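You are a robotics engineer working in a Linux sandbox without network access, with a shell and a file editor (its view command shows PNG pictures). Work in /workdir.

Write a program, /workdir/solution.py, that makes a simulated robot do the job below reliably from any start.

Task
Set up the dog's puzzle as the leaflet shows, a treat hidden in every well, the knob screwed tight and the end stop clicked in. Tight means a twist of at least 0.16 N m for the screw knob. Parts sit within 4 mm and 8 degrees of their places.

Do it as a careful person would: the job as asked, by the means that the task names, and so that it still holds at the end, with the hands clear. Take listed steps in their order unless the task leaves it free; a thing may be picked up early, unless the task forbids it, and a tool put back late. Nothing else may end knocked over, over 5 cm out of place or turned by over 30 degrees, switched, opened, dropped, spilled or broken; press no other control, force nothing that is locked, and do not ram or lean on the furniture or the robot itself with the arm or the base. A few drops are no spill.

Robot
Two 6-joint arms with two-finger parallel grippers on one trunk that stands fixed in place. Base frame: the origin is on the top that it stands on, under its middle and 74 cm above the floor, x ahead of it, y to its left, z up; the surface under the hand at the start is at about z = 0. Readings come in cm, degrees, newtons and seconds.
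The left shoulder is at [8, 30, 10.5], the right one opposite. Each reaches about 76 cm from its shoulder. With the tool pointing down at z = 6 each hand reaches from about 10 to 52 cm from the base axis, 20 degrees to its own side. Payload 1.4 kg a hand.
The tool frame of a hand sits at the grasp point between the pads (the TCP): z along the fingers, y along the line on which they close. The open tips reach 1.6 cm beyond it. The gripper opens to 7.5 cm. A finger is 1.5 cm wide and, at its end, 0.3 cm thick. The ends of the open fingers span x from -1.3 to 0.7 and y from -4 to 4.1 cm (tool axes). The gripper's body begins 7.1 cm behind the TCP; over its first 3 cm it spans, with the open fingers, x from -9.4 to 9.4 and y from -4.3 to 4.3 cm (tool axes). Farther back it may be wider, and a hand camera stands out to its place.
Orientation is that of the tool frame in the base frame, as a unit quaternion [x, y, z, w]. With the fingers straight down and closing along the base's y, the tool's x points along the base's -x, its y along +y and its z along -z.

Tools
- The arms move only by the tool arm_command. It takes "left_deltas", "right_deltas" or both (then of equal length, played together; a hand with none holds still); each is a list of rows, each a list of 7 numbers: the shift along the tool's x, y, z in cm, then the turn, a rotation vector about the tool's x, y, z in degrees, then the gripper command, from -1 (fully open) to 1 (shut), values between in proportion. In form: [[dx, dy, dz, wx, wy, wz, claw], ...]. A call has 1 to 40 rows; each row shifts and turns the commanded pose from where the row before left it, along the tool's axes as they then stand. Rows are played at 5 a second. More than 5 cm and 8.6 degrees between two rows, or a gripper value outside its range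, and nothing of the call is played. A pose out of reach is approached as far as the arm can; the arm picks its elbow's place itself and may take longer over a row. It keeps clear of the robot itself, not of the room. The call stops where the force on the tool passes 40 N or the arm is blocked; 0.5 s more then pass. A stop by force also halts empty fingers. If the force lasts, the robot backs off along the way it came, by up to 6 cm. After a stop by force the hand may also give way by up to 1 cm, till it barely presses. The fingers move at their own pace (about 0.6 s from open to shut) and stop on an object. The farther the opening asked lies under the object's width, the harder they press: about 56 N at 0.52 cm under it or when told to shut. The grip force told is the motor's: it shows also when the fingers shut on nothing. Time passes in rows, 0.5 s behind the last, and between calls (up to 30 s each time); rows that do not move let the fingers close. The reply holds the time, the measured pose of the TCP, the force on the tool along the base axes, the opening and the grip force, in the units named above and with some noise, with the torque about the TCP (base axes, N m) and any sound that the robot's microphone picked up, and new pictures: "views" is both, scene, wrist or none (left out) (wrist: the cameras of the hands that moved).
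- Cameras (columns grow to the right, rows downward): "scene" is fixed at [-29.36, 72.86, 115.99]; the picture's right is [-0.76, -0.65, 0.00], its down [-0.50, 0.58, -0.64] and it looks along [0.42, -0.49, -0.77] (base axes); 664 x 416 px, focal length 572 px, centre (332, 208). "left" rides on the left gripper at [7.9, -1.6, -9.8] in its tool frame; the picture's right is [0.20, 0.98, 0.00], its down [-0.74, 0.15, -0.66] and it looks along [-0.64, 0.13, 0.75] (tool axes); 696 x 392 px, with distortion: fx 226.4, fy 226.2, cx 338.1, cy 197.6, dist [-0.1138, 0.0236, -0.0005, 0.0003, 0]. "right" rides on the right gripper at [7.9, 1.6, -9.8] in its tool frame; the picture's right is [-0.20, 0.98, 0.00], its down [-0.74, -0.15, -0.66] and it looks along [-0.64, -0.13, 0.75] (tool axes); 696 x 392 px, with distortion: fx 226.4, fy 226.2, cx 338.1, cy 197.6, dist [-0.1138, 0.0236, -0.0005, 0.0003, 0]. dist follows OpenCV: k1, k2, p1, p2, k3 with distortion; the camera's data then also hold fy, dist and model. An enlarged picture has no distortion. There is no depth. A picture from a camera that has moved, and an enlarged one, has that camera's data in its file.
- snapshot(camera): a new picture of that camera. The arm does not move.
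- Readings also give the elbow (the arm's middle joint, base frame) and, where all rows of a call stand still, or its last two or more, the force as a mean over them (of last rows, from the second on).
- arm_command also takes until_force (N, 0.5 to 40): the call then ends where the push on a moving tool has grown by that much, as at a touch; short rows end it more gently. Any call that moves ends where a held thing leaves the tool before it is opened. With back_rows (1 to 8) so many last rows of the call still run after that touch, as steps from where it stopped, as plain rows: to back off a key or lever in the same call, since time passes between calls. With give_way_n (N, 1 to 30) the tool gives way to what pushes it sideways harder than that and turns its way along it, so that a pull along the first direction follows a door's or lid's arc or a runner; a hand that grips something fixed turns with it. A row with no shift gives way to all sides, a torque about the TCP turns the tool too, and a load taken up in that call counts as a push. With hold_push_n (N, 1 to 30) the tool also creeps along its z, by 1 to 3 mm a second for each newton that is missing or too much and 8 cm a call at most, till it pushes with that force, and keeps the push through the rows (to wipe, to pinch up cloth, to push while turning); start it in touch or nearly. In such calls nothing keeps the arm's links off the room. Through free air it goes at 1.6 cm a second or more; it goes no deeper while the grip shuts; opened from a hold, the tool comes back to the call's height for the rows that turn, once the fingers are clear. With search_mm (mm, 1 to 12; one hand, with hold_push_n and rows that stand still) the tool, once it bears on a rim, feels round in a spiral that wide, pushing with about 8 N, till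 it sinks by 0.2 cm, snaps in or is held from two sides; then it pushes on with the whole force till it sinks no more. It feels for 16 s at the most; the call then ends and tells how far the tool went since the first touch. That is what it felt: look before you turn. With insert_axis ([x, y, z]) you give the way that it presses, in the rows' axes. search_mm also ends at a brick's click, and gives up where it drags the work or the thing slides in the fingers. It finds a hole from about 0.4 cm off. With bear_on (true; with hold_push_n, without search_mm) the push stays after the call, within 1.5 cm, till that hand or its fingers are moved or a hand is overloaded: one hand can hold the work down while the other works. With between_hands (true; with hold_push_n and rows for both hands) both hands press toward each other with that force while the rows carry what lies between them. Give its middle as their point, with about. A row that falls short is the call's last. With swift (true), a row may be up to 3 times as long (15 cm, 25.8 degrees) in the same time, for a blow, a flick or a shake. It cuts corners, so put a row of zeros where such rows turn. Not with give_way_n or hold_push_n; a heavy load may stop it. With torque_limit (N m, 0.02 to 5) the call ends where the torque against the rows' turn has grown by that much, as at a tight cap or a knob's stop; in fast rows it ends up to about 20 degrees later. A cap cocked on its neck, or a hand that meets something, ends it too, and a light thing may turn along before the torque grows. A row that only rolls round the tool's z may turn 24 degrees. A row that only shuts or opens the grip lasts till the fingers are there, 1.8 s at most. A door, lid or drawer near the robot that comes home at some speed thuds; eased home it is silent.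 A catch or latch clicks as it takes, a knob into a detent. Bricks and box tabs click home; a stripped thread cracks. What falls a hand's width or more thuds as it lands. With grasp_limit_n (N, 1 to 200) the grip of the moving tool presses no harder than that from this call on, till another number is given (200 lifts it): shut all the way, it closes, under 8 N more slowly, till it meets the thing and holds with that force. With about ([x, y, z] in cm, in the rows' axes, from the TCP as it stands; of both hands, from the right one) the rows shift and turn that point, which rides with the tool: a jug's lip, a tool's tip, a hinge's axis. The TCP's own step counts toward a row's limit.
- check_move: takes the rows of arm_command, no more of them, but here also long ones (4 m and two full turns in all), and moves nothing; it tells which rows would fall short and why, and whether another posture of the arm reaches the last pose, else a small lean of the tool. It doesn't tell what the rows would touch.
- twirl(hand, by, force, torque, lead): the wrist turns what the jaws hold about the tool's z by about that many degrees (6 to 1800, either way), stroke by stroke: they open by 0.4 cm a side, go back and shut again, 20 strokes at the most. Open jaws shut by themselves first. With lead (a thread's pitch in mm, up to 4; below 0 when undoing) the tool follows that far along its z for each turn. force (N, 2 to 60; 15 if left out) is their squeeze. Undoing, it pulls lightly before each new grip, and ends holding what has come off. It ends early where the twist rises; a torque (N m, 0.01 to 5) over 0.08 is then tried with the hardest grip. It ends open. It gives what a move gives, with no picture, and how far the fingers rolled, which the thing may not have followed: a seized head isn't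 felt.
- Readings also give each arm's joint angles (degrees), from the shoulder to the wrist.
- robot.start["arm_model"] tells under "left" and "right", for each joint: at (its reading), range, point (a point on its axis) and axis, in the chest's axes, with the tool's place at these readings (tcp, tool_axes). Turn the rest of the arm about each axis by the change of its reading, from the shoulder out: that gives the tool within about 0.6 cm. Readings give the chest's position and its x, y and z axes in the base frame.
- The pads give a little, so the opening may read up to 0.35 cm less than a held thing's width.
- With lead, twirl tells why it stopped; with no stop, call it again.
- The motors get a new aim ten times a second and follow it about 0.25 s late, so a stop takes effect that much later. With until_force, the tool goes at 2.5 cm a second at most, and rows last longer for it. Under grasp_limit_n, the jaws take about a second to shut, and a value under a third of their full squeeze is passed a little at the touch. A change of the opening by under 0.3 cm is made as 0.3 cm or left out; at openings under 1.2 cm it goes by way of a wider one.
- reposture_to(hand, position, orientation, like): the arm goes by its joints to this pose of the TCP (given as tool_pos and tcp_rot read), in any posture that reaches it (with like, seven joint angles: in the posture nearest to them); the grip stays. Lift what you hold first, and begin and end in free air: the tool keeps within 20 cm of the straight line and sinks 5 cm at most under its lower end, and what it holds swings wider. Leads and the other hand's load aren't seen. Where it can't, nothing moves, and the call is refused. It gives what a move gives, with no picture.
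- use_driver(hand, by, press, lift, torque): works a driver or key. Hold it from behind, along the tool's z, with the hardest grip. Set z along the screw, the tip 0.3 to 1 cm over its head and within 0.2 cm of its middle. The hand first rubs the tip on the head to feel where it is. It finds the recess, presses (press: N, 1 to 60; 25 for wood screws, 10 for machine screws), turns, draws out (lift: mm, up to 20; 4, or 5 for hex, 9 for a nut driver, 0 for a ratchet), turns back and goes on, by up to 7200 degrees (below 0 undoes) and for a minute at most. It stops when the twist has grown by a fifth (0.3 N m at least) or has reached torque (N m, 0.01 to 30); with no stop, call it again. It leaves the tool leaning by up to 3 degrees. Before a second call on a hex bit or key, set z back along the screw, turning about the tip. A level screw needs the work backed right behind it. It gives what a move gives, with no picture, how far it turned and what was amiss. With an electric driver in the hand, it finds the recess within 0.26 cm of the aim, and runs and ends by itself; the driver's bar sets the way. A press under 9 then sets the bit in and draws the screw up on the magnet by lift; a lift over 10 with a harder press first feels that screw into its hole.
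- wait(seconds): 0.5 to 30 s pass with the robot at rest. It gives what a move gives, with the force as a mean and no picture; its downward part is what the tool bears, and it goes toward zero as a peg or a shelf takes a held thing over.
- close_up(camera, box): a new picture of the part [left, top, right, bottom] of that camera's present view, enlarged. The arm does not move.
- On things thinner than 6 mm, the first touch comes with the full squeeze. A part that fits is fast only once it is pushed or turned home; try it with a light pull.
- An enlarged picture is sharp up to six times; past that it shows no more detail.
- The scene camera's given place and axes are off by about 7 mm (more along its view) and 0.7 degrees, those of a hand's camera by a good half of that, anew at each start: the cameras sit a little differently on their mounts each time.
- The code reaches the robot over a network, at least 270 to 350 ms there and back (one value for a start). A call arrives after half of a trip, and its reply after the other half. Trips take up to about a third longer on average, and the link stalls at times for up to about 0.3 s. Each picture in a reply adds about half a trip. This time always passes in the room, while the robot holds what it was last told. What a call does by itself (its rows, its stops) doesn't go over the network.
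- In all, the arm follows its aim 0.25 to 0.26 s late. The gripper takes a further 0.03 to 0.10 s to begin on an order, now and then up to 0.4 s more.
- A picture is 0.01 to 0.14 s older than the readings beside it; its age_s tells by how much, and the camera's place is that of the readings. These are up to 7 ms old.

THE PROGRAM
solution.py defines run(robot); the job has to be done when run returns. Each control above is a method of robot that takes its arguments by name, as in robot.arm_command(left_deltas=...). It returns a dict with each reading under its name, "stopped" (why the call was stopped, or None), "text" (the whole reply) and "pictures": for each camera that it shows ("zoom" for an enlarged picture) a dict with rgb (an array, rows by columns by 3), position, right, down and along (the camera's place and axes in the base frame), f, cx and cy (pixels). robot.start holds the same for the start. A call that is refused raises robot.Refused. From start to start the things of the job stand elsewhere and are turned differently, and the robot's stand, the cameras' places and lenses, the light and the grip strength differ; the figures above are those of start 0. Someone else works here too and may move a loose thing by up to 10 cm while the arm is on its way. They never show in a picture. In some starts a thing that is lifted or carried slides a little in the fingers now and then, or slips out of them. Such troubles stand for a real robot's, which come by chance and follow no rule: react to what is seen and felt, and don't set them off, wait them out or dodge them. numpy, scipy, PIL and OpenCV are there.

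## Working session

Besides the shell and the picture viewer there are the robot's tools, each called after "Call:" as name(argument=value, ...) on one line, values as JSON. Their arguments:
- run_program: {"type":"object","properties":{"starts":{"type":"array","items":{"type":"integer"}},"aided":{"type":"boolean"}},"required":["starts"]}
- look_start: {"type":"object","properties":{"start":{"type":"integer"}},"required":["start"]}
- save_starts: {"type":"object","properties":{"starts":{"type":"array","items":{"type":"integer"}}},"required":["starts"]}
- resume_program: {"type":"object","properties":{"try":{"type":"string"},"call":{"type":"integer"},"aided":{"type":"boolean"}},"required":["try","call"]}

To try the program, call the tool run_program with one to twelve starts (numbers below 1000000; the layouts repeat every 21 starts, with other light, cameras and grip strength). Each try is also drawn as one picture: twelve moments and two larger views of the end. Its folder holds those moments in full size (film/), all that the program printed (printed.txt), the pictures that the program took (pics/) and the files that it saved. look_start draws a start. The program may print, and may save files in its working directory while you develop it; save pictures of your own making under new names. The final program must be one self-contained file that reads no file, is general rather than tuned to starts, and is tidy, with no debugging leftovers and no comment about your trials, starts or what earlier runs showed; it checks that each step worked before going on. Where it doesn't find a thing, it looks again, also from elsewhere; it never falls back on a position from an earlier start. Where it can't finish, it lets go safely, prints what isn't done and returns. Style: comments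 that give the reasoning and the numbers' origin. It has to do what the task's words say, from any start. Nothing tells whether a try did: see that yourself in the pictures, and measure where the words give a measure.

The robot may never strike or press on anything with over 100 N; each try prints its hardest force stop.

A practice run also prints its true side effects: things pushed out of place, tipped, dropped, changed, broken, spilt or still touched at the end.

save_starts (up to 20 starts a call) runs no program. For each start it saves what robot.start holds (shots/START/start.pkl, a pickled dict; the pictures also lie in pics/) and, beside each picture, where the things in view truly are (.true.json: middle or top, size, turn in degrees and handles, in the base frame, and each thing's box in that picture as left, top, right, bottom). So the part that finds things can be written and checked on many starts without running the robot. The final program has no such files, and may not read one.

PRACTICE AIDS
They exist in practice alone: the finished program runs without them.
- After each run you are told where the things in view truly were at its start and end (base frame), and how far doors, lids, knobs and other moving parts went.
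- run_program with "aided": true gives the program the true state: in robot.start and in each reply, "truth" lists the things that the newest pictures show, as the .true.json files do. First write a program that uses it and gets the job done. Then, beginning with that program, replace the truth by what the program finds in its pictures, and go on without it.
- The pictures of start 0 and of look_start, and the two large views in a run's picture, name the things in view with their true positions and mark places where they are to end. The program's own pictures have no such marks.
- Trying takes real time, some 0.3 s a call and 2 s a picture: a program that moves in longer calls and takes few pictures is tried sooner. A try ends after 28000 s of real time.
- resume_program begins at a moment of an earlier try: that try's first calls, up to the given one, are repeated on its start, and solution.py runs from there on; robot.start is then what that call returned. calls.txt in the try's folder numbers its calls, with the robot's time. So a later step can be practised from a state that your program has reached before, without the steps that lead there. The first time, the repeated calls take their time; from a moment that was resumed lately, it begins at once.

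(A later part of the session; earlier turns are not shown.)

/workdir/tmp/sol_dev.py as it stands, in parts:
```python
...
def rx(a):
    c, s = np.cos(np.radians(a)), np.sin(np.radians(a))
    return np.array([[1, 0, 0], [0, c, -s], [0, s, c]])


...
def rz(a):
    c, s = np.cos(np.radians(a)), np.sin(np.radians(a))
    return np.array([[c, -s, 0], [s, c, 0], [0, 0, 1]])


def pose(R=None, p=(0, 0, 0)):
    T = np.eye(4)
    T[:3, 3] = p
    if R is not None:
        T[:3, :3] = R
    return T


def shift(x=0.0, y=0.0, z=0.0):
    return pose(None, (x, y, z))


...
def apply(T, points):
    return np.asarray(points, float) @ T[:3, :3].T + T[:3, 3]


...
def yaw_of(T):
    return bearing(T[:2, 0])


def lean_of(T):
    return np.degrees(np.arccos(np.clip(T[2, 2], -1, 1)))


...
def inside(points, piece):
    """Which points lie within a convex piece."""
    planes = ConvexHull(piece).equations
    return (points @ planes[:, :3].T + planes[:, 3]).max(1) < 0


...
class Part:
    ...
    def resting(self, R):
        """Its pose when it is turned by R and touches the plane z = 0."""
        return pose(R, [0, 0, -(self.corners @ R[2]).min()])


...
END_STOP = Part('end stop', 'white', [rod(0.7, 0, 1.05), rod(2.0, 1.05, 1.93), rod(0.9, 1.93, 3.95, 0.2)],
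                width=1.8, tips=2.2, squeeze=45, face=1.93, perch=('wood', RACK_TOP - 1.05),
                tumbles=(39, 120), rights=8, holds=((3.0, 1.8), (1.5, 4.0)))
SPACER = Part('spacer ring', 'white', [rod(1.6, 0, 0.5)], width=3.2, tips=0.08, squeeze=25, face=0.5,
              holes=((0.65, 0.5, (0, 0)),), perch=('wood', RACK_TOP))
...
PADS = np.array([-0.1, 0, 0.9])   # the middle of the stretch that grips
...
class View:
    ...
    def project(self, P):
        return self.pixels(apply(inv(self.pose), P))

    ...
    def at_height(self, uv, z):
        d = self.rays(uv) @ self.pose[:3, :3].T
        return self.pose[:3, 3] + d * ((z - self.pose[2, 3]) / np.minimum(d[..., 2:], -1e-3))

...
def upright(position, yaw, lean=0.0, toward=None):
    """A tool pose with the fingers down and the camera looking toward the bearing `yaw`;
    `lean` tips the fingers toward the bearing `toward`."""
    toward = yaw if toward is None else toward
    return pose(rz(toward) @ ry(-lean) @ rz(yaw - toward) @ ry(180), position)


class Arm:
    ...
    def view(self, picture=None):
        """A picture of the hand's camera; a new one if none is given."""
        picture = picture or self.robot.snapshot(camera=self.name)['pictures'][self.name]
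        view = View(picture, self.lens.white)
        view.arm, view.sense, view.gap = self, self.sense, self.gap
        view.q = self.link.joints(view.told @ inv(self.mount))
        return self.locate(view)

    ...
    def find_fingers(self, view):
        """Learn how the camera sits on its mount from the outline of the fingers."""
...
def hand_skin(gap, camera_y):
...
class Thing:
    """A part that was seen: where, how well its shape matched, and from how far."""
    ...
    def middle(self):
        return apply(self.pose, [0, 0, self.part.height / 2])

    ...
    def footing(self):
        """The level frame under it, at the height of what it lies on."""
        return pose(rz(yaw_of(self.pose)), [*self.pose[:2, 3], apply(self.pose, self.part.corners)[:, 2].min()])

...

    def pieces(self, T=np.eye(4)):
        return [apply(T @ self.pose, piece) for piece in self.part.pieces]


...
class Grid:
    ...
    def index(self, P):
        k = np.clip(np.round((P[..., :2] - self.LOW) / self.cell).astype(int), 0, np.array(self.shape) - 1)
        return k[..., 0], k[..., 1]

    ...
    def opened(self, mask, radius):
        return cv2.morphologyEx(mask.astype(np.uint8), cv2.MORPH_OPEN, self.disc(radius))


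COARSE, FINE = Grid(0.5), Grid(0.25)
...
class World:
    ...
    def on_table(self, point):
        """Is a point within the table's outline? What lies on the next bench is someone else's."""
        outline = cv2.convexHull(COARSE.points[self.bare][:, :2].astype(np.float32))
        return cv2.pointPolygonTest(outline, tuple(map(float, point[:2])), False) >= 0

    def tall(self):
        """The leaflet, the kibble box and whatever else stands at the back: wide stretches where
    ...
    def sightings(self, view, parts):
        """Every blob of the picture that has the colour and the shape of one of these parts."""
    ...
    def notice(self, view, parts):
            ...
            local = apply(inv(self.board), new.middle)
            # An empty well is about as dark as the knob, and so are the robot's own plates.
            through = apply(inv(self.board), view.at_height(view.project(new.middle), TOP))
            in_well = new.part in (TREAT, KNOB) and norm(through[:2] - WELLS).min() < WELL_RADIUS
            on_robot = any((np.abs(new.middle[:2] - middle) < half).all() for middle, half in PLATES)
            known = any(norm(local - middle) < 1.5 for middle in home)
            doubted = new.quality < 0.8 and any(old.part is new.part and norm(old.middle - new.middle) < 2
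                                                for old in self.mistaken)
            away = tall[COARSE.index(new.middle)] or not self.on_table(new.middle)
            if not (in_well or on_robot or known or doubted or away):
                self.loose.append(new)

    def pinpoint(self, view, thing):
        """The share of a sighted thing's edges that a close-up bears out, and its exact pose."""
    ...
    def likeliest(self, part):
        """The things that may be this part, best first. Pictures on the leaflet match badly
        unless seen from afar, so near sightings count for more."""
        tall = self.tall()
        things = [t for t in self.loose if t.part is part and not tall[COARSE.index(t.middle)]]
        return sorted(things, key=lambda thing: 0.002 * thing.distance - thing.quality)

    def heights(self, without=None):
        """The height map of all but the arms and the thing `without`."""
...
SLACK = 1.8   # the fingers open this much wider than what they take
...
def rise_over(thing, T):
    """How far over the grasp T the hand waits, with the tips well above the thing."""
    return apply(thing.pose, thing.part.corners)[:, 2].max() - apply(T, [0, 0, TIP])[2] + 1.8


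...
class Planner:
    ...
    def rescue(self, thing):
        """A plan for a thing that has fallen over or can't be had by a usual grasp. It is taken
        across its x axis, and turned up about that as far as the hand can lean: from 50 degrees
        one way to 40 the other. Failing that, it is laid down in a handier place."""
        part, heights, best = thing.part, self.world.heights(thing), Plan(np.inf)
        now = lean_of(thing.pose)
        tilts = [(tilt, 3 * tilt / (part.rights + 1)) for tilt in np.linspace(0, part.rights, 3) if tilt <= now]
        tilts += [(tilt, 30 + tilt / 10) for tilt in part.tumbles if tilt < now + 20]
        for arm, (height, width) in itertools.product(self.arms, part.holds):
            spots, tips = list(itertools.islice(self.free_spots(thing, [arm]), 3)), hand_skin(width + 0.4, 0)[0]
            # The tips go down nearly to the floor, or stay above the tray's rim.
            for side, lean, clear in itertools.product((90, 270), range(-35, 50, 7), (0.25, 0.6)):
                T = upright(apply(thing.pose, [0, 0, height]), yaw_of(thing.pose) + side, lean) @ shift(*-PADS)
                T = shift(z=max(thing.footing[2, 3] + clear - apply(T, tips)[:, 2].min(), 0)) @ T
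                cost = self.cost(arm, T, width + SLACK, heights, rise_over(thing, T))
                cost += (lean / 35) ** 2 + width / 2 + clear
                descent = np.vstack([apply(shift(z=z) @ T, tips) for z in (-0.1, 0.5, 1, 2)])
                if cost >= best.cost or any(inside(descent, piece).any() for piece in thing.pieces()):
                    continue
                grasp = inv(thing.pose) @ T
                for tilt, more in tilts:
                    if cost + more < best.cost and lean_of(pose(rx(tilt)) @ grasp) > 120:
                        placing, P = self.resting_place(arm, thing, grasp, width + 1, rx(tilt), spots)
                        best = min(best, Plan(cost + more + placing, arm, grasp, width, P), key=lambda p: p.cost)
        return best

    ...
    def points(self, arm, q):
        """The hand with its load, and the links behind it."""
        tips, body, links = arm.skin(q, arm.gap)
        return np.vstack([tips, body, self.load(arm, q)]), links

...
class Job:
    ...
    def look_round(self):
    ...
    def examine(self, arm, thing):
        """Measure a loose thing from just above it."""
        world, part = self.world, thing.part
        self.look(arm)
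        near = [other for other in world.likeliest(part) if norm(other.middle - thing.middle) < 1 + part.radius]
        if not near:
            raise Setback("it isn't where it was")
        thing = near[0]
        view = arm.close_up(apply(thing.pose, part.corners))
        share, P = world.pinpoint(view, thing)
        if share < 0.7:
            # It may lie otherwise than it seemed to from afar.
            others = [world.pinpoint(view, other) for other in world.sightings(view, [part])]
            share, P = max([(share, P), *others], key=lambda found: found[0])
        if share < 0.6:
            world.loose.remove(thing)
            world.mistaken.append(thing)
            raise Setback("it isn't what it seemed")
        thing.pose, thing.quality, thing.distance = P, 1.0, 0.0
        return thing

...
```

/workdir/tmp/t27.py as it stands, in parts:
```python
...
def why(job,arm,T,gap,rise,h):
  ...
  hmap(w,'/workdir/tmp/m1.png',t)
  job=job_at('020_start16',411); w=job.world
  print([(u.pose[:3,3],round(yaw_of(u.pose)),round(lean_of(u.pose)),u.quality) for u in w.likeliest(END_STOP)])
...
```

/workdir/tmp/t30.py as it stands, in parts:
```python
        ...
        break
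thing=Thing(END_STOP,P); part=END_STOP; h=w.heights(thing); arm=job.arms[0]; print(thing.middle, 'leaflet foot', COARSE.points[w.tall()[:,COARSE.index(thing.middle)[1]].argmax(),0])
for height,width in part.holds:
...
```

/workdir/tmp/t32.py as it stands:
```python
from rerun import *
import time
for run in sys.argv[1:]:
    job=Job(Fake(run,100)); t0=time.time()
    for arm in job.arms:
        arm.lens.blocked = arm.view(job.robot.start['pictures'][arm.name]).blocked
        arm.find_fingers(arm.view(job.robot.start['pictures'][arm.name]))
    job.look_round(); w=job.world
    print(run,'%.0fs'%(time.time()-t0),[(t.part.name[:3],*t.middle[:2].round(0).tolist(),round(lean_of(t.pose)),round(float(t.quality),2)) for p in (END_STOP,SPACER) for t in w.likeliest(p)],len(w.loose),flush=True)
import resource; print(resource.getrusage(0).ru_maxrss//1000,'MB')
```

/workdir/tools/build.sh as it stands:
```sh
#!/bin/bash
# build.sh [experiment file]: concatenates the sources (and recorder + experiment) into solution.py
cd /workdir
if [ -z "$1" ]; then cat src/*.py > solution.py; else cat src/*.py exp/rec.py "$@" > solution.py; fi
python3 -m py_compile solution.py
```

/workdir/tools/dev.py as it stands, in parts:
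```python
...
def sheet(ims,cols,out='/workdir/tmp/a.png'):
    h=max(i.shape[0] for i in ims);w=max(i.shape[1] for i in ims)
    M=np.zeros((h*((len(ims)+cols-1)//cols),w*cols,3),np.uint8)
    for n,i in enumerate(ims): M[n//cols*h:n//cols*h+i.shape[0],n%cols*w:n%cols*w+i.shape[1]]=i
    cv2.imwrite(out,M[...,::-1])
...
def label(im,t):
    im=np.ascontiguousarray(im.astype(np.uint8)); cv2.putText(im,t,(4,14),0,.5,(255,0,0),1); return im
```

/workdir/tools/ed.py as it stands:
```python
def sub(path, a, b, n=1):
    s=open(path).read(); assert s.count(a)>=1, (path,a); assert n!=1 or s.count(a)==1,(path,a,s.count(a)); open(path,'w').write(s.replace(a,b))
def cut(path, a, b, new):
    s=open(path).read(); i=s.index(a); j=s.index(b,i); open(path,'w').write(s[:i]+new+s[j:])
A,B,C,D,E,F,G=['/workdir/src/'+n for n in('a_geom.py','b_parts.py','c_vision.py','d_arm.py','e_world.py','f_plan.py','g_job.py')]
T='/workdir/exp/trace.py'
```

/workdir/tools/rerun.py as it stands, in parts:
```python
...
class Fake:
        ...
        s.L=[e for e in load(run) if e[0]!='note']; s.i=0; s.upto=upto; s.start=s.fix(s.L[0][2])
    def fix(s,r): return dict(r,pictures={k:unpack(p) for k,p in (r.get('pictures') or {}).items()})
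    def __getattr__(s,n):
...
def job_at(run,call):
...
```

View /workdir/tmp/a.png

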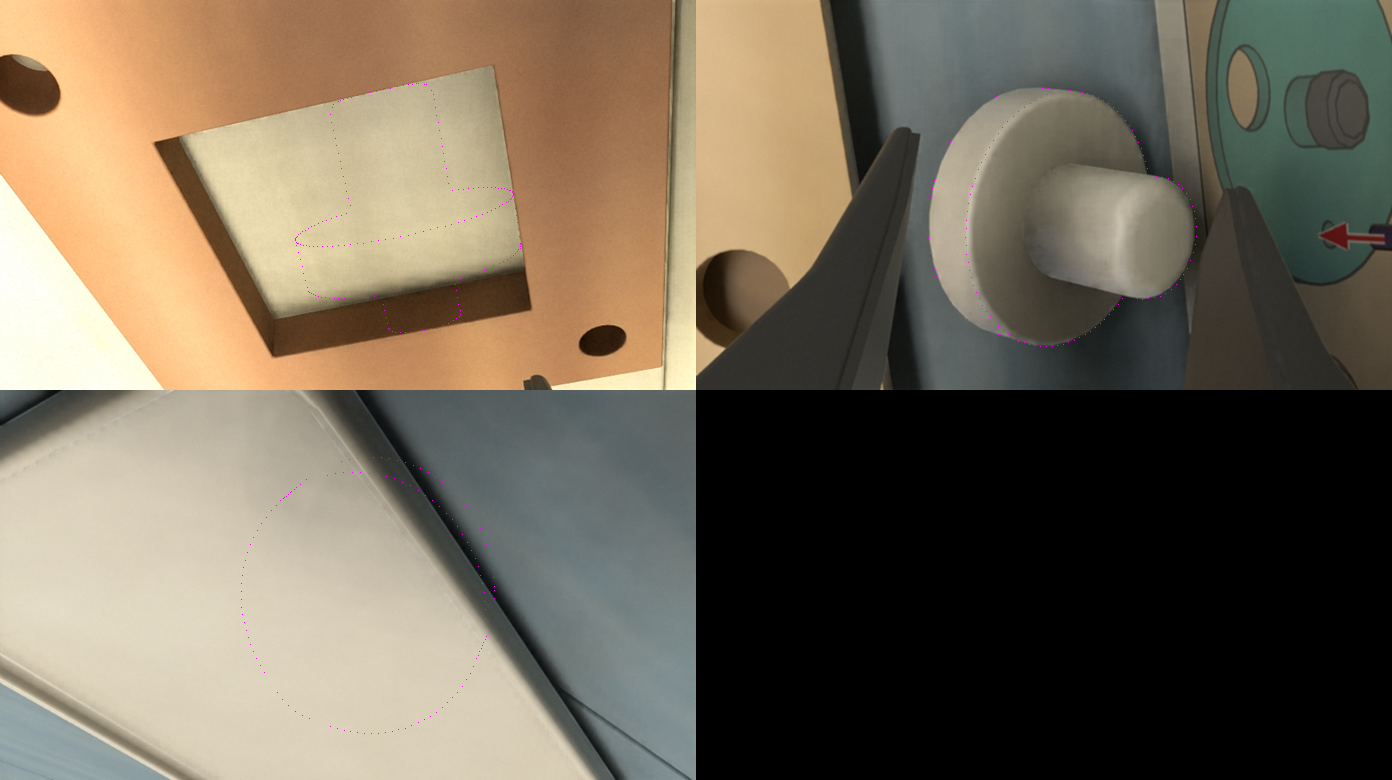

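```bash
cd /workdir; PYTHONPATH=tools:$PYTHONPATH python3 - <<'E'
from ed import *
sub(G,"""            others = [world.pinpoint(view, other) for other in world.sightings(view, [part])]
""","""            others = [world.pinpoint(view, other) for other in thing.other_ways(view)]
""")
sub(E,"""    def pieces(self, T=np.eye(4)):""","""    def other_ways(self, view):
        \"\"\"The same part at the same spot of a picture, lying on the table in each way that it can.\"\"\"
        for tilt in (0, *self.part.tumbles):
            for yaw in range(0, 360 if tilt else self.part.period or 1, 60):
                other = Thing(self.part, self.part.resting(rz(yaw) @ rx(tilt)))
                other.pose[:3, 3] += view.at_height(view.project(self.middle), other.middle[2]) - other.middle
                yield other

    def pieces(self, T=np.eye(4)):""")
E
cat > tmp/t34.py <<'E'
from rerun import *
from t27 import why
job=job_at('020_start16',411); w=job.world; pl=job.planner; pl.barred=[]; pl.shunned=[]
thing=Thing(END_STOP,pose(rz(78),[47.5,30.55,0])@END_STOP.resting(rx(39))); part=END_STOP; h=w.heights(thing); arm=job.arms[0]; print(thing.middle, 'leaflet foot', COARSE.points[w.tall()[:,COARSE.index(thing.middle)[1]].argmax(),0])
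for y in (24,27,30,33,36): print(y,[round(float(h.widened[0][FINE.index(np.array([x,y,0.]))]),1) for x in np.arange(42,56,1.)])
for height,width in part.holds:
  tips=hand_skin(width+.4,0)[0]
  for side in (90,270,):
    for lean in range(-35,57,7):
        T = upright(apply(thing.pose, [0, 0, height]), yaw_of(thing.pose) + side, lean) @ shift(*-PADS)
        T = shift(z=max(thing.footing[2, 3] + .25 - apply(T, tips)[:, 2].min(), 0)) @ T
        descent = np.vstack([apply(shift(z=z) @ T, tips) for z in (-0.1, 0.5, 1, 2)])
        r=why(job,arm,T,width+SLACK,rise_over(thing,T),h)
        if r: print(height,side,lean,r,any(inside(descent, piece).any() for piece in thing.pieces()))
print(pl.rescue(thing).cost)
E
PYTHONPATH=tools:tmp:$PYTHONPATH python3 tmp/t34.py
```

```text
[48.716 30.292  1.978] leaflet foot [ 51.5 -90.    0. ]
24 [2.5, 2.5, 2.5, 2.5, 0.0, 0.0, 0.0, 0.0, 0.0, 0.0, 3.6, 6.2, 8.8, 11.4]
27 [2.0, 2.0, 2.0, 2.0, 2.0, 0.0, 0.0, 0.0, 0.0, 0.0, 3.6, 6.2, 8.8, 11.4]
30 [2.0, 2.0, 2.0, 2.0, 0.0, 0.0, 0.0, 0.0, 0.0, 0.0, 3.6, 6.2, 8.8, 11.4]
33 [2.0, 2.0, 2.0, 2.0, 2.0, 0.0, 0.0, 0.0, 0.0, 0.0, 3.6, 6.2, 8.8, 11.4]
36 [2.0, 2.0, 2.0, 2.0, 2.0, 0.0, 0.0, 0.0, 0.0, 0.0, 3.6, 6.2, 8.8, 11.4]
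3.0 270 0 [-1. 49. 55. 74. -1. 11.] room 12.97 tips -3.78 body -14.83 [59.6 32.6  9.6] links 8.00 cost inf True
3.0 270 7 [-0. 40. 69. 61.  1. 12.] room 16.60 tips -0.98 body -11.12 [58.7 32.8 10.7] links 13.59 cost inf True
3.0 270 14 [ 0. 33. 81. 50.  2. 12.] room 18.98 tips 0.94 body -7.53 [57.7 33.  11.7] links 12.94 cost inf True
3.0 270 21 [ 1. 26. 92. 38.  4. 12.] room 20.52 tips 1.83 body -4.07 [56.6 33.2 12.5] links 10.44 cost inf True
3.0 270 28 [  2.  21. 102.  27.   6.  12.] room 21.43 tips 1.78 body 0.54 [55.  31.7 13.2] links 9.07 cost inf True
3.0 270 35 [  3.  16. 111.  16.   8.  12.] room 21.90 tips 1.74 body 1.90 [35.5 33.   5.2] links 7.55 cost 2.1 False
3.0 270 42 [  3.  12. 120.   4.  10.  12.] room 22.07 tips 1.72 body 0.15 [35.3 33.   3.5] links 5.90 cost inf False
3.0 270 49 [  4.  10. 128.  -8.  12.  11.] room 22.17 tips 1.71 body -1.60 [35.3 33.   1.7] links 4.15 cost inf False
3.0 270 56 [  5.   8. 135. -21.  14.  10.] room 22.46 tips 1.66 body -3.33 [35.6 33.  -0. ] links 2.32 cost inf False
1.5 270 -7 reach_high False
1.5 270 0 [-0. 46. 62. 69. -1. 12.] room 14.42 tips -2.72 body -14.69 [58.9 33.9  8.4] links 9.43 cost inf False
1.5 270 7 [ 0. 38. 75. 57.  1. 12.] room 17.33 tips -0.44 body -10.98 [58.  34.   9.5] links 13.17 cost inf False
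1.5 270 14 [ 1. 31. 86. 46.  2. 13.] room 19.25 tips 0.74 body -7.40 [57.  34.3 10.5] links 10.48 cost inf False
1.5 270 21 [ 1. 25. 97. 35.  4. 13.] room 20.45 tips 0.25 body -3.94 [55.9 34.5 11.4] links 9.27 cost inf False
1.5 270 28 [  2.  20. 106.  24.   6.  13.] room 21.10 tips 0.11 body 0.67 [54.7 34.8 12.1] links 7.91 cost inf False
1.5 270 35 [  3.  15. 115.  13.   8.  13.] room 21.37 tips -0.04 body 0.73 [34.6 33.2  4. ] links 6.39 cost inf False
1.5 270 42 [  4.  12. 123.   1.  10.  12.] room 21.40 tips -0.19 body -1.01 [34.4 33.2  2.3] links 4.74 cost inf False
1.5 270 49 [  5.   9. 131. -11.  12.  11.] room 21.47 tips -0.34 body -2.76 [34.4 33.2  0.5] links 2.99 cost inf False
1.5 270 56 [  6.   8. 139. -24.  14.  10.] room 21.76 tips -0.50 body -4.50 [34.6 33.2 -1.2] links 1.16 cost inf False
38.1588394720621
```

```bash
cd /workdir; PYTHONPATH=tools:$PYTHONPATH python3 - <<'E'
from ed import *
sub(F,"itertools.product((90, 270), range(-35, 50, 7), (0.25, 0.6))","itertools.product((90, 270), range(-36, 50, 4), (0.25, 0.6))")
sub(E,"""        outline = cv2.convexHull(COARSE.points[self.bare][:, :2].astype(np.float32))
""","""        _, labels, sizes, _ = cv2.connectedComponentsWithStats(COARSE.opened(self.bare, 1))
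        outline = cv2.convexHull(COARSE.points[labels == 1 + sizes[1:, 4].argmax()][:, :2].astype(np.float32))
""")
E
cat > tmp/t35.py <<'E'
from rerun import *
import time
ims=[]
for run in sys.argv[1:]:
    job=Job(Fake(run,100)); t0=time.time()
    for arm in job.arms:
        arm.lens.blocked = arm.view(job.robot.start['pictures'][arm.name]).blocked
        arm.find_fingers(arm.view(job.robot.start['pictures'][arm.name]))
    job.look_round(); w=job.world
    print(run,'%.0fs'%(time.time()-t0),[(t.part.name[:3],*t.middle[:2].round(0).tolist(),round(lean_of(t.pose)),round(float(t.quality),2)) for p in (END_STOP,SPACER) for t in w.likeliest(p)],len(w.loose),flush=True)
    im=np.dstack([w.bare*200]*3).astype(np.uint8)
    _, labels, sizes, _ = cv2.connectedComponentsWithStats(COARSE.opened(w.bare, 1))
    m=labels == 1 + sizes[1:, 4].argmax(); im[m]=(90,140,220)
    cv2.polylines(im,[cv2.convexHull(np.argwhere(m)[:,::-1].astype(np.int32))],True,(255,0,255),1)
    for t in w.loose: 
        i,j=COARSE.index(t.middle); cv2.circle(im,(int(j),int(i)),2,(255,0,0),-1)
    ims.append(label(im[::-1,::-1],run))
sheet(ims,4)
E
PYTHONPATH=tools:tmp:$PYTHONPATH timeout 570 python3 tmp/t35.py 020_start7 020_start12 020_start13 020_start17 020_start14 020_start15 020_start16 020_start19 020_start3 019_start0 019_start4 019_start8
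```

```text
020_start7 25s [('end', 40.0, -11.0, 0, 0.89), ('spa', 41.0, -17.0, 0, 0.84), ('spa', -4.0, -81.0, 0, 0.61)] 20
020_start12 32s [('end', 53.0, 3.0, 0, 0.71), ('end', 32.0, 53.0, 0, 0.55), ('end', 4.0, -19.0, 0, 0.57), ('spa', 45.0, -23.0, 0, 0.85), ('spa', 28.0, -83.0, 0, 0.69), ('spa', -2.0, -80.0, 0, 0.59), ('spa', -5.0, -81.0, 0, 0.58)] 23
020_start13 23s [('end', 43.0, 12.0, 0, 0.93), ('spa', 44.0, -6.0, 0, 0.84), ('spa', -4.0, -71.0, 0, 0.68), ('spa', -1.0, -71.0, 0, 0.63)] 20
020_start17 28s [('end', 30.0, 9.0, 0, 0.95), ('spa', 40.0, -24.0, 0, 0.92), ('spa', 37.0, -83.0, 0, 0.62), ('spa', 45.0, -80.0, 0, 0.56)] 21
020_start14 22s [('end', 41.0, -2.0, 0, 0.92), ('spa', 39.0, -7.0, 0, 0.84)] 18
020_start15 23s [('end', 44.0, 6.0, 0, 0.94), ('end', 6.0, -19.0, 0, 0.55), ('spa', 44.0, 24.0, 0, 0.87), ('spa', 25.0, -2.0, 0, 0.59)] 20
020_start16 28s [('spa', 44.0, 23.0, 0, 0.83)] 19
020_start19 21s [('end', 9.0, 7.0, 0, 0.97), ('spa', 46.0, 8.0, 0, 0.77)] 19
020_start3 28s [('end', 46.0, -26.0, 0, 0.92), ('spa', 43.0, -19.0, 0, 0.86)] 18
019_start0 22s [('end', 10.0, 12.0, 0, 0.97), ('spa', 46.0, -5.0, 0, 0.8)] 20
019_start4 33s [('end', 39.0, -14.0, 0, 0.92), ('end', 62.0, 48.0, 0, 0.57)] 17
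019_start8 31s [('end', 9.0, -11.0, 0, 0.62), ('spa', 43.0, -19.0, 0, 0.87)] 18
```

View /workdir/tmp/a.png

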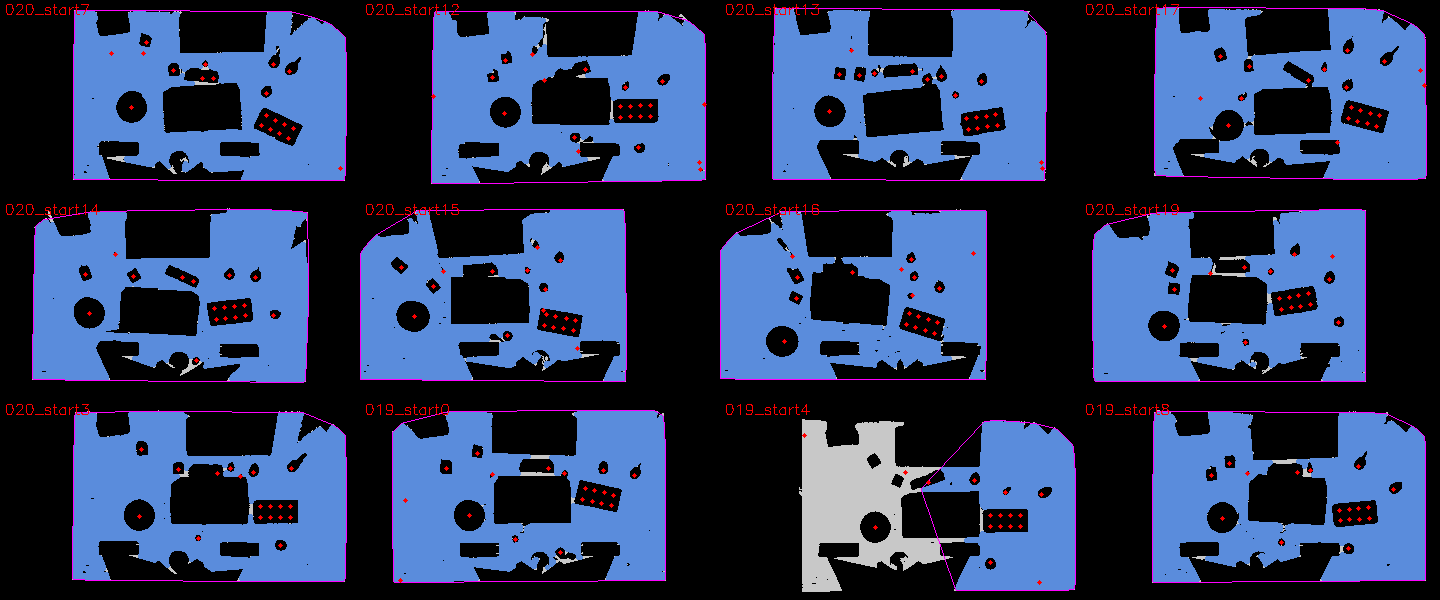

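```bash
cd /workdir; PYTHONPATH=tools:$PYTHONPATH python3 - <<'E'
from ed import *
sub(E,"""        _, labels, sizes, _ = cv2.connectedComponentsWithStats(COARSE.opened(self.bare, 1))
        outline = cv2.convexHull(COARSE.points[labels == 1 + sizes[1:, 4].argmax()][:, :2].astype(np.float32))
        return cv2.pointPolygonTest(outline, tuple(map(float, point[:2])), False) >= 0
""","""        outline = cv2.convexHull(COARSE.points[self.bare][:, :2].astype(np.float32))
        return cv2.pointPolygonTest(outline, tuple(map(float, point[:2])), True) > 1
""")
sub(E,"not self.on_table(new.middle)","not self.on_table(view.at_height(view.project(new.middle), 0))")
E
PYTHONPATH=tools:tmp:$PYTHONPATH timeout 570 python3 tmp/t32.py 020_start7 020_start12 020_start13 020_start17 019_start4; tools/build.sh exp/trace.py; python3 -c "import solution"; rm -f dbg.txt
```

```text
020_start7 27s [('end', 40.0, -11.0, 0, 0.89), ('end', 5.0, -19.0, 0, 0.57), ('spa', 41.0, -17.0, 0, 0.84)] 20
020_start12 33s [('end', 53.0, 3.0, 0, 0.71), ('end', 4.0, -19.0, 0, 0.57), ('spa', 45.0, -23.0, 0, 0.85)] 19
020_start13 22s [('end', 43.0, 12.0, 0, 0.93), ('spa', 44.0, -6.0, 0, 0.84)] 18
020_start17 27s [('end', 30.0, 9.0, 0, 0.95), ('spa', 40.0, -24.0, 0, 0.92)] 19
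019_start4 34s [('end', 39.0, -14.0, 0, 0.92), ('spa', 41.0, -20.0, 0, 0.87)] 21
407 MB
```

Call:
run_program(starts=[14,15,16,18,33,34], aided=true)

```text
start 14: the program ran to its end; ended at 1088 s after 486 calls; force stops 0; side effects: none; picture: runs/022_start14/film.png
truly, at the start (base frame, cm): dog puzzle board middle [23.8, 10.1, 3.9], turned -92.0 degrees; bone shaped treat middle [22.0, -23.2, 1.1], turned 11.0 degrees; bone shaped treat middle [22.6, -28.0, 1.1], turned 3.0 degrees; bone shaped treat middle [23.2, -32.9, 1.1], turned 0.0 degrees; bone shaped treat middle [26.8, -17.6, 1.1], turned 16.0 degrees; bone shaped treat middle [27.4, -22.5, 1.1], turned 8.0 degrees; bone shaped treat middle [28.0, -27.3, 1.1], turned 10.0 degrees; bone shaped treat middle [28.6, -32.2, 1.1], turned 9.0 degrees; red stopper middle [43.5, -24.5, 2.0], turned 85.0 degrees; green stopper middle [23.9, -46.9, 2.0], turned 171.0 degrees; yellow stopper middle [42.3, -37.4, 2.0], turned 137.0 degrees; blue slide middle [42.2, 23.1, 1.6], turned 31.0 degrees; orange slide middle [42.9, 47.1, 1.6], turned 21.0 degrees; spacer ring middle [39.9, -6.6, 2.3], turned -113.0 degrees; puzzle disc middle [23.5, 45.0, 1.4], turned -129.0 degrees; locking peg middle [53.3, 32.7, 2.3], turned 107.0 degrees
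truly, at the end (base frame, cm): dog puzzle board middle [23.8, 10.1, 3.9], turned -92.0 degrees; bone shaped treat middle [21.8, 23.9, 1.9], turned 88.0 degrees; bone shaped treat middle [28.8, 19.8, 1.9], turned 89.0 degrees; bone shaped treat middle [18.8, 0.7, 1.9], turned 89.0 degrees; bone shaped treat middle [21.7, 15.7, 1.9], turned 90.0 degrees; red stopper middle [28.9, 7.0, 4.7], turned 140.0 degrees; green stopper middle [28.6, 0.6, 4.8], turned -83.0 degrees; yellow stopper middle [28.4, -5.7, 4.7], turned -153.0 degrees; blue slide middle [19.0, 6.3, 4.9], turned -92.0 degrees; orange slide middle [42.9, 47.1, 1.6], turned 21.0 degrees; spacer ring middle [39.9, -6.6, 2.3], turned -113.0 degrees; puzzle disc middle [23.5, 45.0, 1.4], turned -129.0 degrees; locking peg middle [53.3, 32.7, 2.3], turned 107.0 degrees; screw knob middle [0.9, -8.9, 1.0], turned -96.0 degrees; end stop middle [42.2, -1.0, 2.5], turned -113.0 degrees; biscuit tray middle [25.0, -25.3, 0.5], turned -83.0 degrees
Stopped at orange slide: no hand can take it to its place.
Not done: orange slide, end stop, spacer ring, disc, screw knob, locking peg.

start 15: the program ran to its end; ended at 1370 s after 595 calls; force stops 0; side effects: none; picture: runs/022_start15/film.png
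truly, at the start (base frame, cm): dog puzzle board middle [28.1, 24.3, 3.9], turned -90.0 degrees; bone shaped treat middle [17.3, -2.3, 1.1], turned -13.0 degrees; bone shaped treat middle [16.4, -7.1, 1.1], turned -7.0 degrees; bone shaped treat middle [15.5, -11.9, 1.1], turned -15.0 degrees; bone shaped treat middle [14.6, -16.7, 1.1], turned -18.0 degrees; bone shaped treat middle [22.6, -3.3, 1.1], turned -2.0 degrees; bone shaped treat middle [21.7, -8.1, 1.1], turned -10.0 degrees; bone shaped treat middle [20.8, -12.9, 1.1], turned -8.0 degrees; bone shaped treat middle [19.9, -17.7, 1.1], turned -9.0 degrees; red stopper middle [11.9, 15.8, 2.0], turned 95.0 degrees; green stopper middle [35.8, -2.2, 2.0], turned 90.0 degrees; yellow stopper middle [50.4, -9.8, 2.0], turned -177.0 degrees; blue slide middle [36.6, 52.7, 1.6], turned -140.0 degrees; orange slide middle [46.4, 69.1, 1.6], turned -41.0 degrees; spacer ring middle [44.2, 23.4, 2.3], turned -85.0 degrees; puzzle disc middle [21.7, 62.4, 1.4], turned -176.0 degrees
truly, at the end (base frame, cm): dog puzzle board middle [28.1, 24.3, 3.9], turned -90.0 degrees; red stopper middle [33.3, 21.2, 4.7], turned 114.0 degrees; green stopper middle [33.4, 14.9, 4.7], turned 81.0 degrees; yellow stopper middle [33.4, 8.7, 4.7], turned -141.0 degrees; blue slide middle [23.4, 20.3, 4.9], turned 90.0 degrees; orange slide middle [23.4, 14.9, 4.9], turned -90.0 degrees; puzzle disc middle [28.0, 34.1, 5.2], turned -90.0 degrees; locking peg middle [30.8, 29.4, 4.5], turned 12.0 degrees; screw knob middle [28.1, 34.1, 7.7], turned 36.0 degrees; end stop middle [23.4, 10.0, 4.2], turned 3.0 degrees; top frame middle [0.8, -84.0, 0.6], turned -90.0 degrees; birdfeeder roof middle [18.5, -86.5, 3.3], turned -90.0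 degrees
The puzzle is set up.

start 16: the program ran to its end; ended at 1297 s after 557 calls; force stops 0; side effects: none; picture: runs/022_start16/film.png
truly, at the start (base frame, cm): dog puzzle board middle [28.8, 24.7, 3.9], turned -94.0 degrees; bone shaped treat middle [18.1, -3.0, 1.1], turned -19.0 degrees; bone shaped treat middle [16.6, -7.7, 1.1], turned -13.0 degrees; bone shaped treat middle [15.2, -12.4, 1.1], turned -21.0 degrees; bone shaped treat middle [13.8, -17.1, 1.1], turned -24.0 degrees; bone shaped treat middle [23.2, -4.6, 1.1], turned -8.0 degrees; bone shaped treat middle [21.8, -9.3, 1.1], turned -16.0 degrees; bone shaped treat middle [20.4, -14.0, 1.1], turned -14.0 degrees; bone shaped treat middle [19.0, -18.7, 1.1], turned -15.0 degrees; red stopper middle [50.7, -5.3, 2.0], turned 96.0 degrees; green stopper middle [41.8, -6.9, 2.0], turned -105.0 degrees; yellow stopper middle [36.1, -19.9, 2.0], turned 60.0 degrees; blue slide middle [30.7, 52.0, 1.6], turned -116.0 degrees; orange slide middle [41.2, 51.5, 1.6], turned 28.0 degrees; spacer ring middle [44.0, 24.0, 2.3], turned -90.0 degrees; puzzle disc middle [9.3, 58.3, 1.4], turned 82.0 degrees
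truly, at the end (base frame, cm): dog puzzle board middle [28.9, 24.8, 3.9], turned -94.0 degrees; red stopper middle [33.9, 21.4, 4.7], turned 110.0 degrees; green stopper middle [33.4, 15.0, 4.7], turned -102.0 degrees; yellow stopper middle [32.9, 8.8, 4.7], turned 102.0 degrees; blue slide middle [23.8, 21.1, 4.9], turned 86.0 degrees; orange slide middle [23.4, 15.8, 4.9], turned -94.0 degrees; puzzle disc middle [29.6, 34.6, 5.2], turned -92.0 degrees; locking peg middle [32.1, 29.6, 4.5], turned -173.0 degrees; screw knob middle [29.6, 34.5, 7.7], turned 176.0 degrees; end stop middle [23.1, 10.9, 4.2], turned -42.0 degrees; top frame middle [0.8, -84.0, 0.6], turned -90.0 degrees; birdfeeder roof middle [18.5, -86.5, 3.3], turned -90.0 degrees
The puzzle is set up.

start 18: the program ran to its end; ended at 1384 s after 563 calls; force stops 0; side effects: none; picture: runs/022_start18/film.png
truly, at the start (base frame, cm): dog puzzle board middle [24.6, -20.0, 3.9], turned -93.0 degrees; bone shaped treat middle [7.7, -49.5, 1.1], turned 18.0 degrees; bone shaped treat middle [9.4, -54.1, 1.1], turned 24.0 degrees; bone shaped treat middle [11.0, -58.7, 1.1], turned 16.0 degrees; bone shaped treat middle [12.7, -63.4, 1.1], turned 12.0 degrees; bone shaped treat middle [12.8, -47.7, 1.1], turned 28.0 degrees; bone shaped treat middle [14.5, -52.3, 1.1], turned 21.0 degrees; bone shaped treat middle [16.1, -56.9, 1.1], turned 22.0 degrees; bone shaped treat middle [17.8, -61.5, 1.1], turned 21.0 degrees; red stopper middle [42.5, -49.9, 2.0], turned 85.0 degrees; green stopper middle [30.3, -69.8, 2.0], turned 176.0 degrees; yellow stopper middle [34.6, -48.5, 2.0], turned -14.0 degrees; blue slide middle [32.9, 10.2, 1.6], turned -125.0 degrees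; orange slide middle [48.4, 10.1, 1.6], turned 3.0 degrees; spacer ring middle [39.5, -20.1, 2.3], turned -94.0 degrees; puzzle disc middle [14.8, 14.3, 1.4], turned -167.0 degrees
truly, at the end (base frame, cm): dog puzzle board middle [24.6, -20.0, 3.9], turned -93.0 degrees; red stopper middle [29.5, -23.3, 4.7], turned -171.0 degrees; green stopper middle [29.4, -29.5, 4.7], turned -133.0 degrees; yellow stopper middle [29.0, -35.8, 4.7], turned -26.0 degrees; orange slide middle [19.4, -29.2, 4.9], turned -93.0 degrees; spacer ring middle [25.0, -10.2, 3.6], turned -52.0 degrees; puzzle disc middle [25.0, -10.2, 5.2], turned -94.0 degrees; locking peg middle [27.4, -15.1, 4.5], turned 11.0 degrees; screw knob middle [25.0, -10.2, 7.7], turned 69.0 degrees; end stop middle [19.2, -34.1, 4.2], turned 139.0 degrees; biscuit tray middle [12.8, -55.5, 0.5], turned -70.0 degrees
The puzzle is set up.

start 33: the program ran to its end; ended at 1346 s after 588 calls; force stops 0; side effects: none; picture: runs/022_start33/film.png
truly, at the start (base frame, cm): dog puzzle board middle [28.2, -15.7, 3.9], turned -91.0 degrees; bone shaped treat middle [21.8, -40.6, 1.1], turned -2.0 degrees; bone shaped treat middle [21.8, -45.5, 1.1], turned 4.0 degrees; bone shaped treat middle [21.8, -50.4, 1.1], turned -4.0 degrees; bone shaped treat middle [21.8, -55.3, 1.1], turned -8.0 degrees; bone shaped treat middle [27.2, -40.6, 1.1], turned 8.0 degrees; bone shaped treat middle [27.2, -45.5, 1.1], turned 1.0 degrees; bone shaped treat middle [27.2, -50.4, 1.1], turned 3.0 degrees; bone shaped treat middle [27.2, -55.3, 1.1], turned 1.0 degrees; red stopper middle [11.9, -17.7, 2.0], turned 173.0 degrees; green stopper middle [39.6, -61.4, 2.0], turned 27.0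 degrees; yellow stopper middle [6.7, -49.6, 2.0], turned -27.0 degrees; blue slide middle [51.2, 16.1, 1.6], turned -80.0 degrees; orange slide middle [42.3, 23.0, 1.6], turned 97.0 degrees; spacer ring middle [45.8, -22.9, 2.3], turned -76.0 degrees; puzzle disc middle [24.5, 16.8, 1.4], turned 57.0 degrees
truly, at the end (base frame, cm): dog puzzle board middle [28.2, -15.7, 3.9], turned -91.0 degrees; red stopper middle [33.5, -18.8, 4.7], turned 163.0 degrees; green stopper middle [33.4, -25.1, 4.7], turned 82.0 degrees; yellow stopper middle [33.2, -31.4, 4.7], turned 63.0 degrees; blue slide middle [23.4, -19.6, 4.9], turned 89.0 degrees; orange slide middle [23.4, -25.0, 4.9], turned -91.0 degrees; puzzle disc middle [28.3, -5.9, 5.2], turned -90.0 degrees; locking peg middle [31.1, -10.7, 4.5], turned -53.0 degrees; screw knob middle [28.4, -5.9, 7.7], turned 34.0 degrees; end stop middle [23.3, -29.9, 4.2], turned 147.0 degrees; biscuit tray middle [24.5, -48.0, 0.5], turned -90.0 degrees
The puzzle is set up.

start 34: the program ran to its end; ended at 1415 s after 572 calls; force stops 0; side effects: none; picture: runs/022_start34/film.png
truly, at the start (base frame, cm): dog puzzle board middle [23.0, -1.6, 3.9], turned -84.0 degrees; bone shaped treat middle [15.4, -34.2, 1.1], turned 7.0 degrees; bone shaped treat middle [16.1, -39.0, 1.1], turned 13.0 degrees; bone shaped treat middle [16.9, -43.8, 1.1], turned 5.0 degrees; bone shaped treat middle [17.7, -48.7, 1.1], turned 1.0 degrees; bone shaped treat middle [20.7, -33.3, 1.1], turned 17.0 degrees; bone shaped treat middle [21.5, -38.2, 1.1], turned 10.0 degrees; bone shaped treat middle [22.2, -43.0, 1.1], turned 12.0 degrees; bone shaped treat middle [23.0, -47.8, 1.1], turned 10.0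 degrees; red stopper middle [41.5, -20.8, 2.0], turned -9.0 degrees; yellow stopper middle [40.0, -13.5, 2.0], turned -97.0 degrees; blue slide middle [42.4, 30.0, 1.6], turned -93.0 degrees; orange slide middle [42.1, 20.1, 1.6], turned -10.0 degrees; spacer ring middle [44.3, -6.2, 2.3], turned -85.0 degrees; puzzle disc middle [23.6, 34.8, 1.4], turned 173.0 degrees; locking peg middle [54.6, 24.5, 2.3], turned -124.0 degrees
truly, at the end (base frame, cm): dog puzzle board middle [23.0, -1.6, 3.9], turned -84.0 degrees; bone shaped treat middle [28.5, -3.7, 1.9], turned 104.0 degrees; red stopper middle [46.8, 15.0, 1.9], turned -126.0 degrees; green stopper middle [29.1, -10.3, 4.7], turned 174.0 degrees; yellow stopper middle [29.7, -16.6, 4.7], turned -110.0 degrees; blue slide middle [18.7, -6.0, 4.9], turned -84.0 degrees; orange slide middle [19.2, -11.4, 4.9], turned -84.0 degrees; puzzle disc middle [22.0, 8.2, 5.2], turned -84.0 degrees; locking peg middle [25.1, 3.7, 4.5], turned -174.0 degrees; screw knob middle [22.0, 8.1, 7.7], turned -139.0 degrees; end stop middle [19.7, -16.3, 4.2], turned -108.0 degrees; biscuit tray middle [19.4, -41.0, 0.5], turned -82.0 degrees
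The puzzle is set up.
```

```bash
cd /workdir; grep -c SETBACK runs/022_*/dbg.txt; grep SETBACK runs/022_start{15,16,18,33,34}/dbg.txt; awk '/GOAL red/,/GOAL green/' runs/022_start34/dbg.txt | cut -c1-220; echo; awk '/GOAL orange/,0' runs/022_start14/dbg.txt | cut -c1-200 | head -40
```

```text
runs/022_start14/dbg.txt:16
runs/022_start15/dbg.txt:0
runs/022_start16/dbg.txt:2
runs/022_start18/dbg.txt:1
runs/022_start33/dbg.txt:1
runs/022_start34/dbg.txt:0
runs/022_start16/dbg.txt:[331 753] SETBACK it isn't where it was
runs/022_start16/dbg.txt:[352 796] SETBACK it doesn't show in the fingers
runs/022_start18/dbg.txt:[81 271] SETBACK it isn't where it was
runs/022_start33/dbg.txt:[426 924] SETBACK stopped in row 5 (left hand): the held thing left the tool; the commanded pose is now the measured one
[216 544] GOAL red stopper
[216 544]   plan red stopper [ 41.2 -21.2   0. ] tilt 0 ('right', 'cost 0.7 lean 0') None
[218 552]     see_board None
[219 552]     measure #29 red stopper 130/130 step [ 0.01  0.   -0.05  0.02 -0.15 -0.  ] z -0.05 vs truth (array([-0.27, -0.4 , -0.1 ]), 0, 0)
[219 552]     blend [-0.02 -0.   -0.01  0.   -0.    0.  ] surprise 0.1
[219 552]   plan red stopper [ 41.2 -21.2  -0. ] tilt 0 ('right', 'cost 0.3 lean 0') None
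[222 559]     align [-0.05 -0.    0.04]
[224 563]     grip (0, 35) gap 2.29 force 34.5
[227 568]     update 336/337 surprise 1.4 [-0.04 -0.   -0.01 -0.    0.01  0.03]
[228 568]     update 89/89 surprise 1.0 [-0.01 -0.    0.01  0.01 -0.04 -0.01]
[228 568]     measure #30 red stopper 113/114 step [ 0.04 -0.02 -0.02  0.18 -0.23 -0.07] z 5.13 vs truth (array([-0.12, -0.29, -0.02]), 0, 0)
[228 568]     blend [ 0.02 -0.02  0.01 -0.02 -0.07 -0.  ] surprise 0.4
[232 575]     align [0.11 0.11 0.1 ]
[233 578]     sink to 0.70 got 2.86 off [-0.11 -0.12] F [ 4.  3. 14.] gap 2.29
[233 578]     RIM red stopper 3.3 missed 0 IN [ 0.11 -0.12]
[234 581]     sink to 0.70 got 2.85 off [-0.05 -0.05] F [ 3.  3. 13.] gap 2.29
[235 583]     FOLLOW {'rest': 3, 'free': False} tool [3.22 4.99 6.51] [ 2.  2. 16.] 
[235 583]     press 15 F [ 2.  2. 16.] moved [ 0.01 -0.05 -0.07] None
[235 583]     release at [3.15 5.09 2.78] [ 2.  2. 16.]
[237 586]     grip (3.19,) gap 3.17 force 0.1
[239 587]     update 346/347 surprise 4.3 [-0.01 -0.05  0.01 -0.02 -0.    0.11]
[240 587]     see_board None
[240 587]     measure #31 red stopper 82/123 step [ 0.04 -0.03 -0.    1.18  0.57 -0.  ] z 2.70 vs truth (array([-0.11, -0.26, -0.06]), 0, 0)
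[240 587]     blend [ 0.03 -0.03 -0.02  0.74  0.35 -0.  ] surprise 0.6
[240 587]     SEAT red stopper 82/123 [0.03 0.03 0.02 0.74 0.35 0.  ] filled 0.98370564 disc 1.00 of 51
[240 587]     shows_seated True
[240 587] GOAL green stopper

[367 818] GOAL orange slide
[367 818]   viewpoint [42.61 47.17] left
[369 825]     see_board None
[369 825]   plan orange slide [42.6 46.9 -0. ] tilt 0 None None
[369 825] SETBACK no hand can take it to its place
[369 825]   recover left 5.0 None
[372 831]     grip (5.0,) gap 5.0 force 0.0
[372 831]   viewpoint [42.59 46.9 ] left
[374 835]     update 88/88 surprise 0.5 [-0.05 -0.04 -0.    0.02  0.02 -0.06]
[374 835]   plan orange slide [42.5 46.9 -0. ] tilt 0 None None
[374 835] SETBACK no hand can take it to its place
[374 835]   recover left 5.0 None
[377 840]     grip (5.0,) gap 5.0 force 0.0
[377 840]   viewpoint [42.5  46.86] left
[379 847]     see_board None
[379 847]   viewpoint [46. 40.] left
[381 852]     see_board None
[381 852]   plan orange slide [42.5 47.  -0. ] tilt 0 None None
[381 852] SETBACK no hand can take it to its place
[381 852]   recover left 5.0 None
[384 858]     grip (5.0,) gap 5.0 force 0.1
[384 858]   viewpoint [42.52 47.  ] left
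[386 862]     see_board None
[386 862]   viewpoint [46. 40.] left
[388 870]     see_board None
[388 870]   plan orange slide [42.5 46.8 -0. ] tilt 0 None None
[388 870] SETBACK no hand can take it to its place
[388 870]   recover left 5.0 None
[391 876]     grip (5.0,) gap 5.0 force 0.1
[391 876]   viewpoint [42.51 46.85] left
[393 882]     see_board None
[393 882]   viewpoint [46. 40.] left
[395 885]     see_board None
[395 885]   viewpoint [46. 56.] left
[397 890]     see_board None
[397 890]   viewpoint [32. 40.] left
[399 895]     see_board None
[399 895]   plan orange slide [42.6 46.9 -0. ] tilt 0 None None
[399 895] SETBACK no hand can take it to its place
[399 895]   recover left 5.0 None
```

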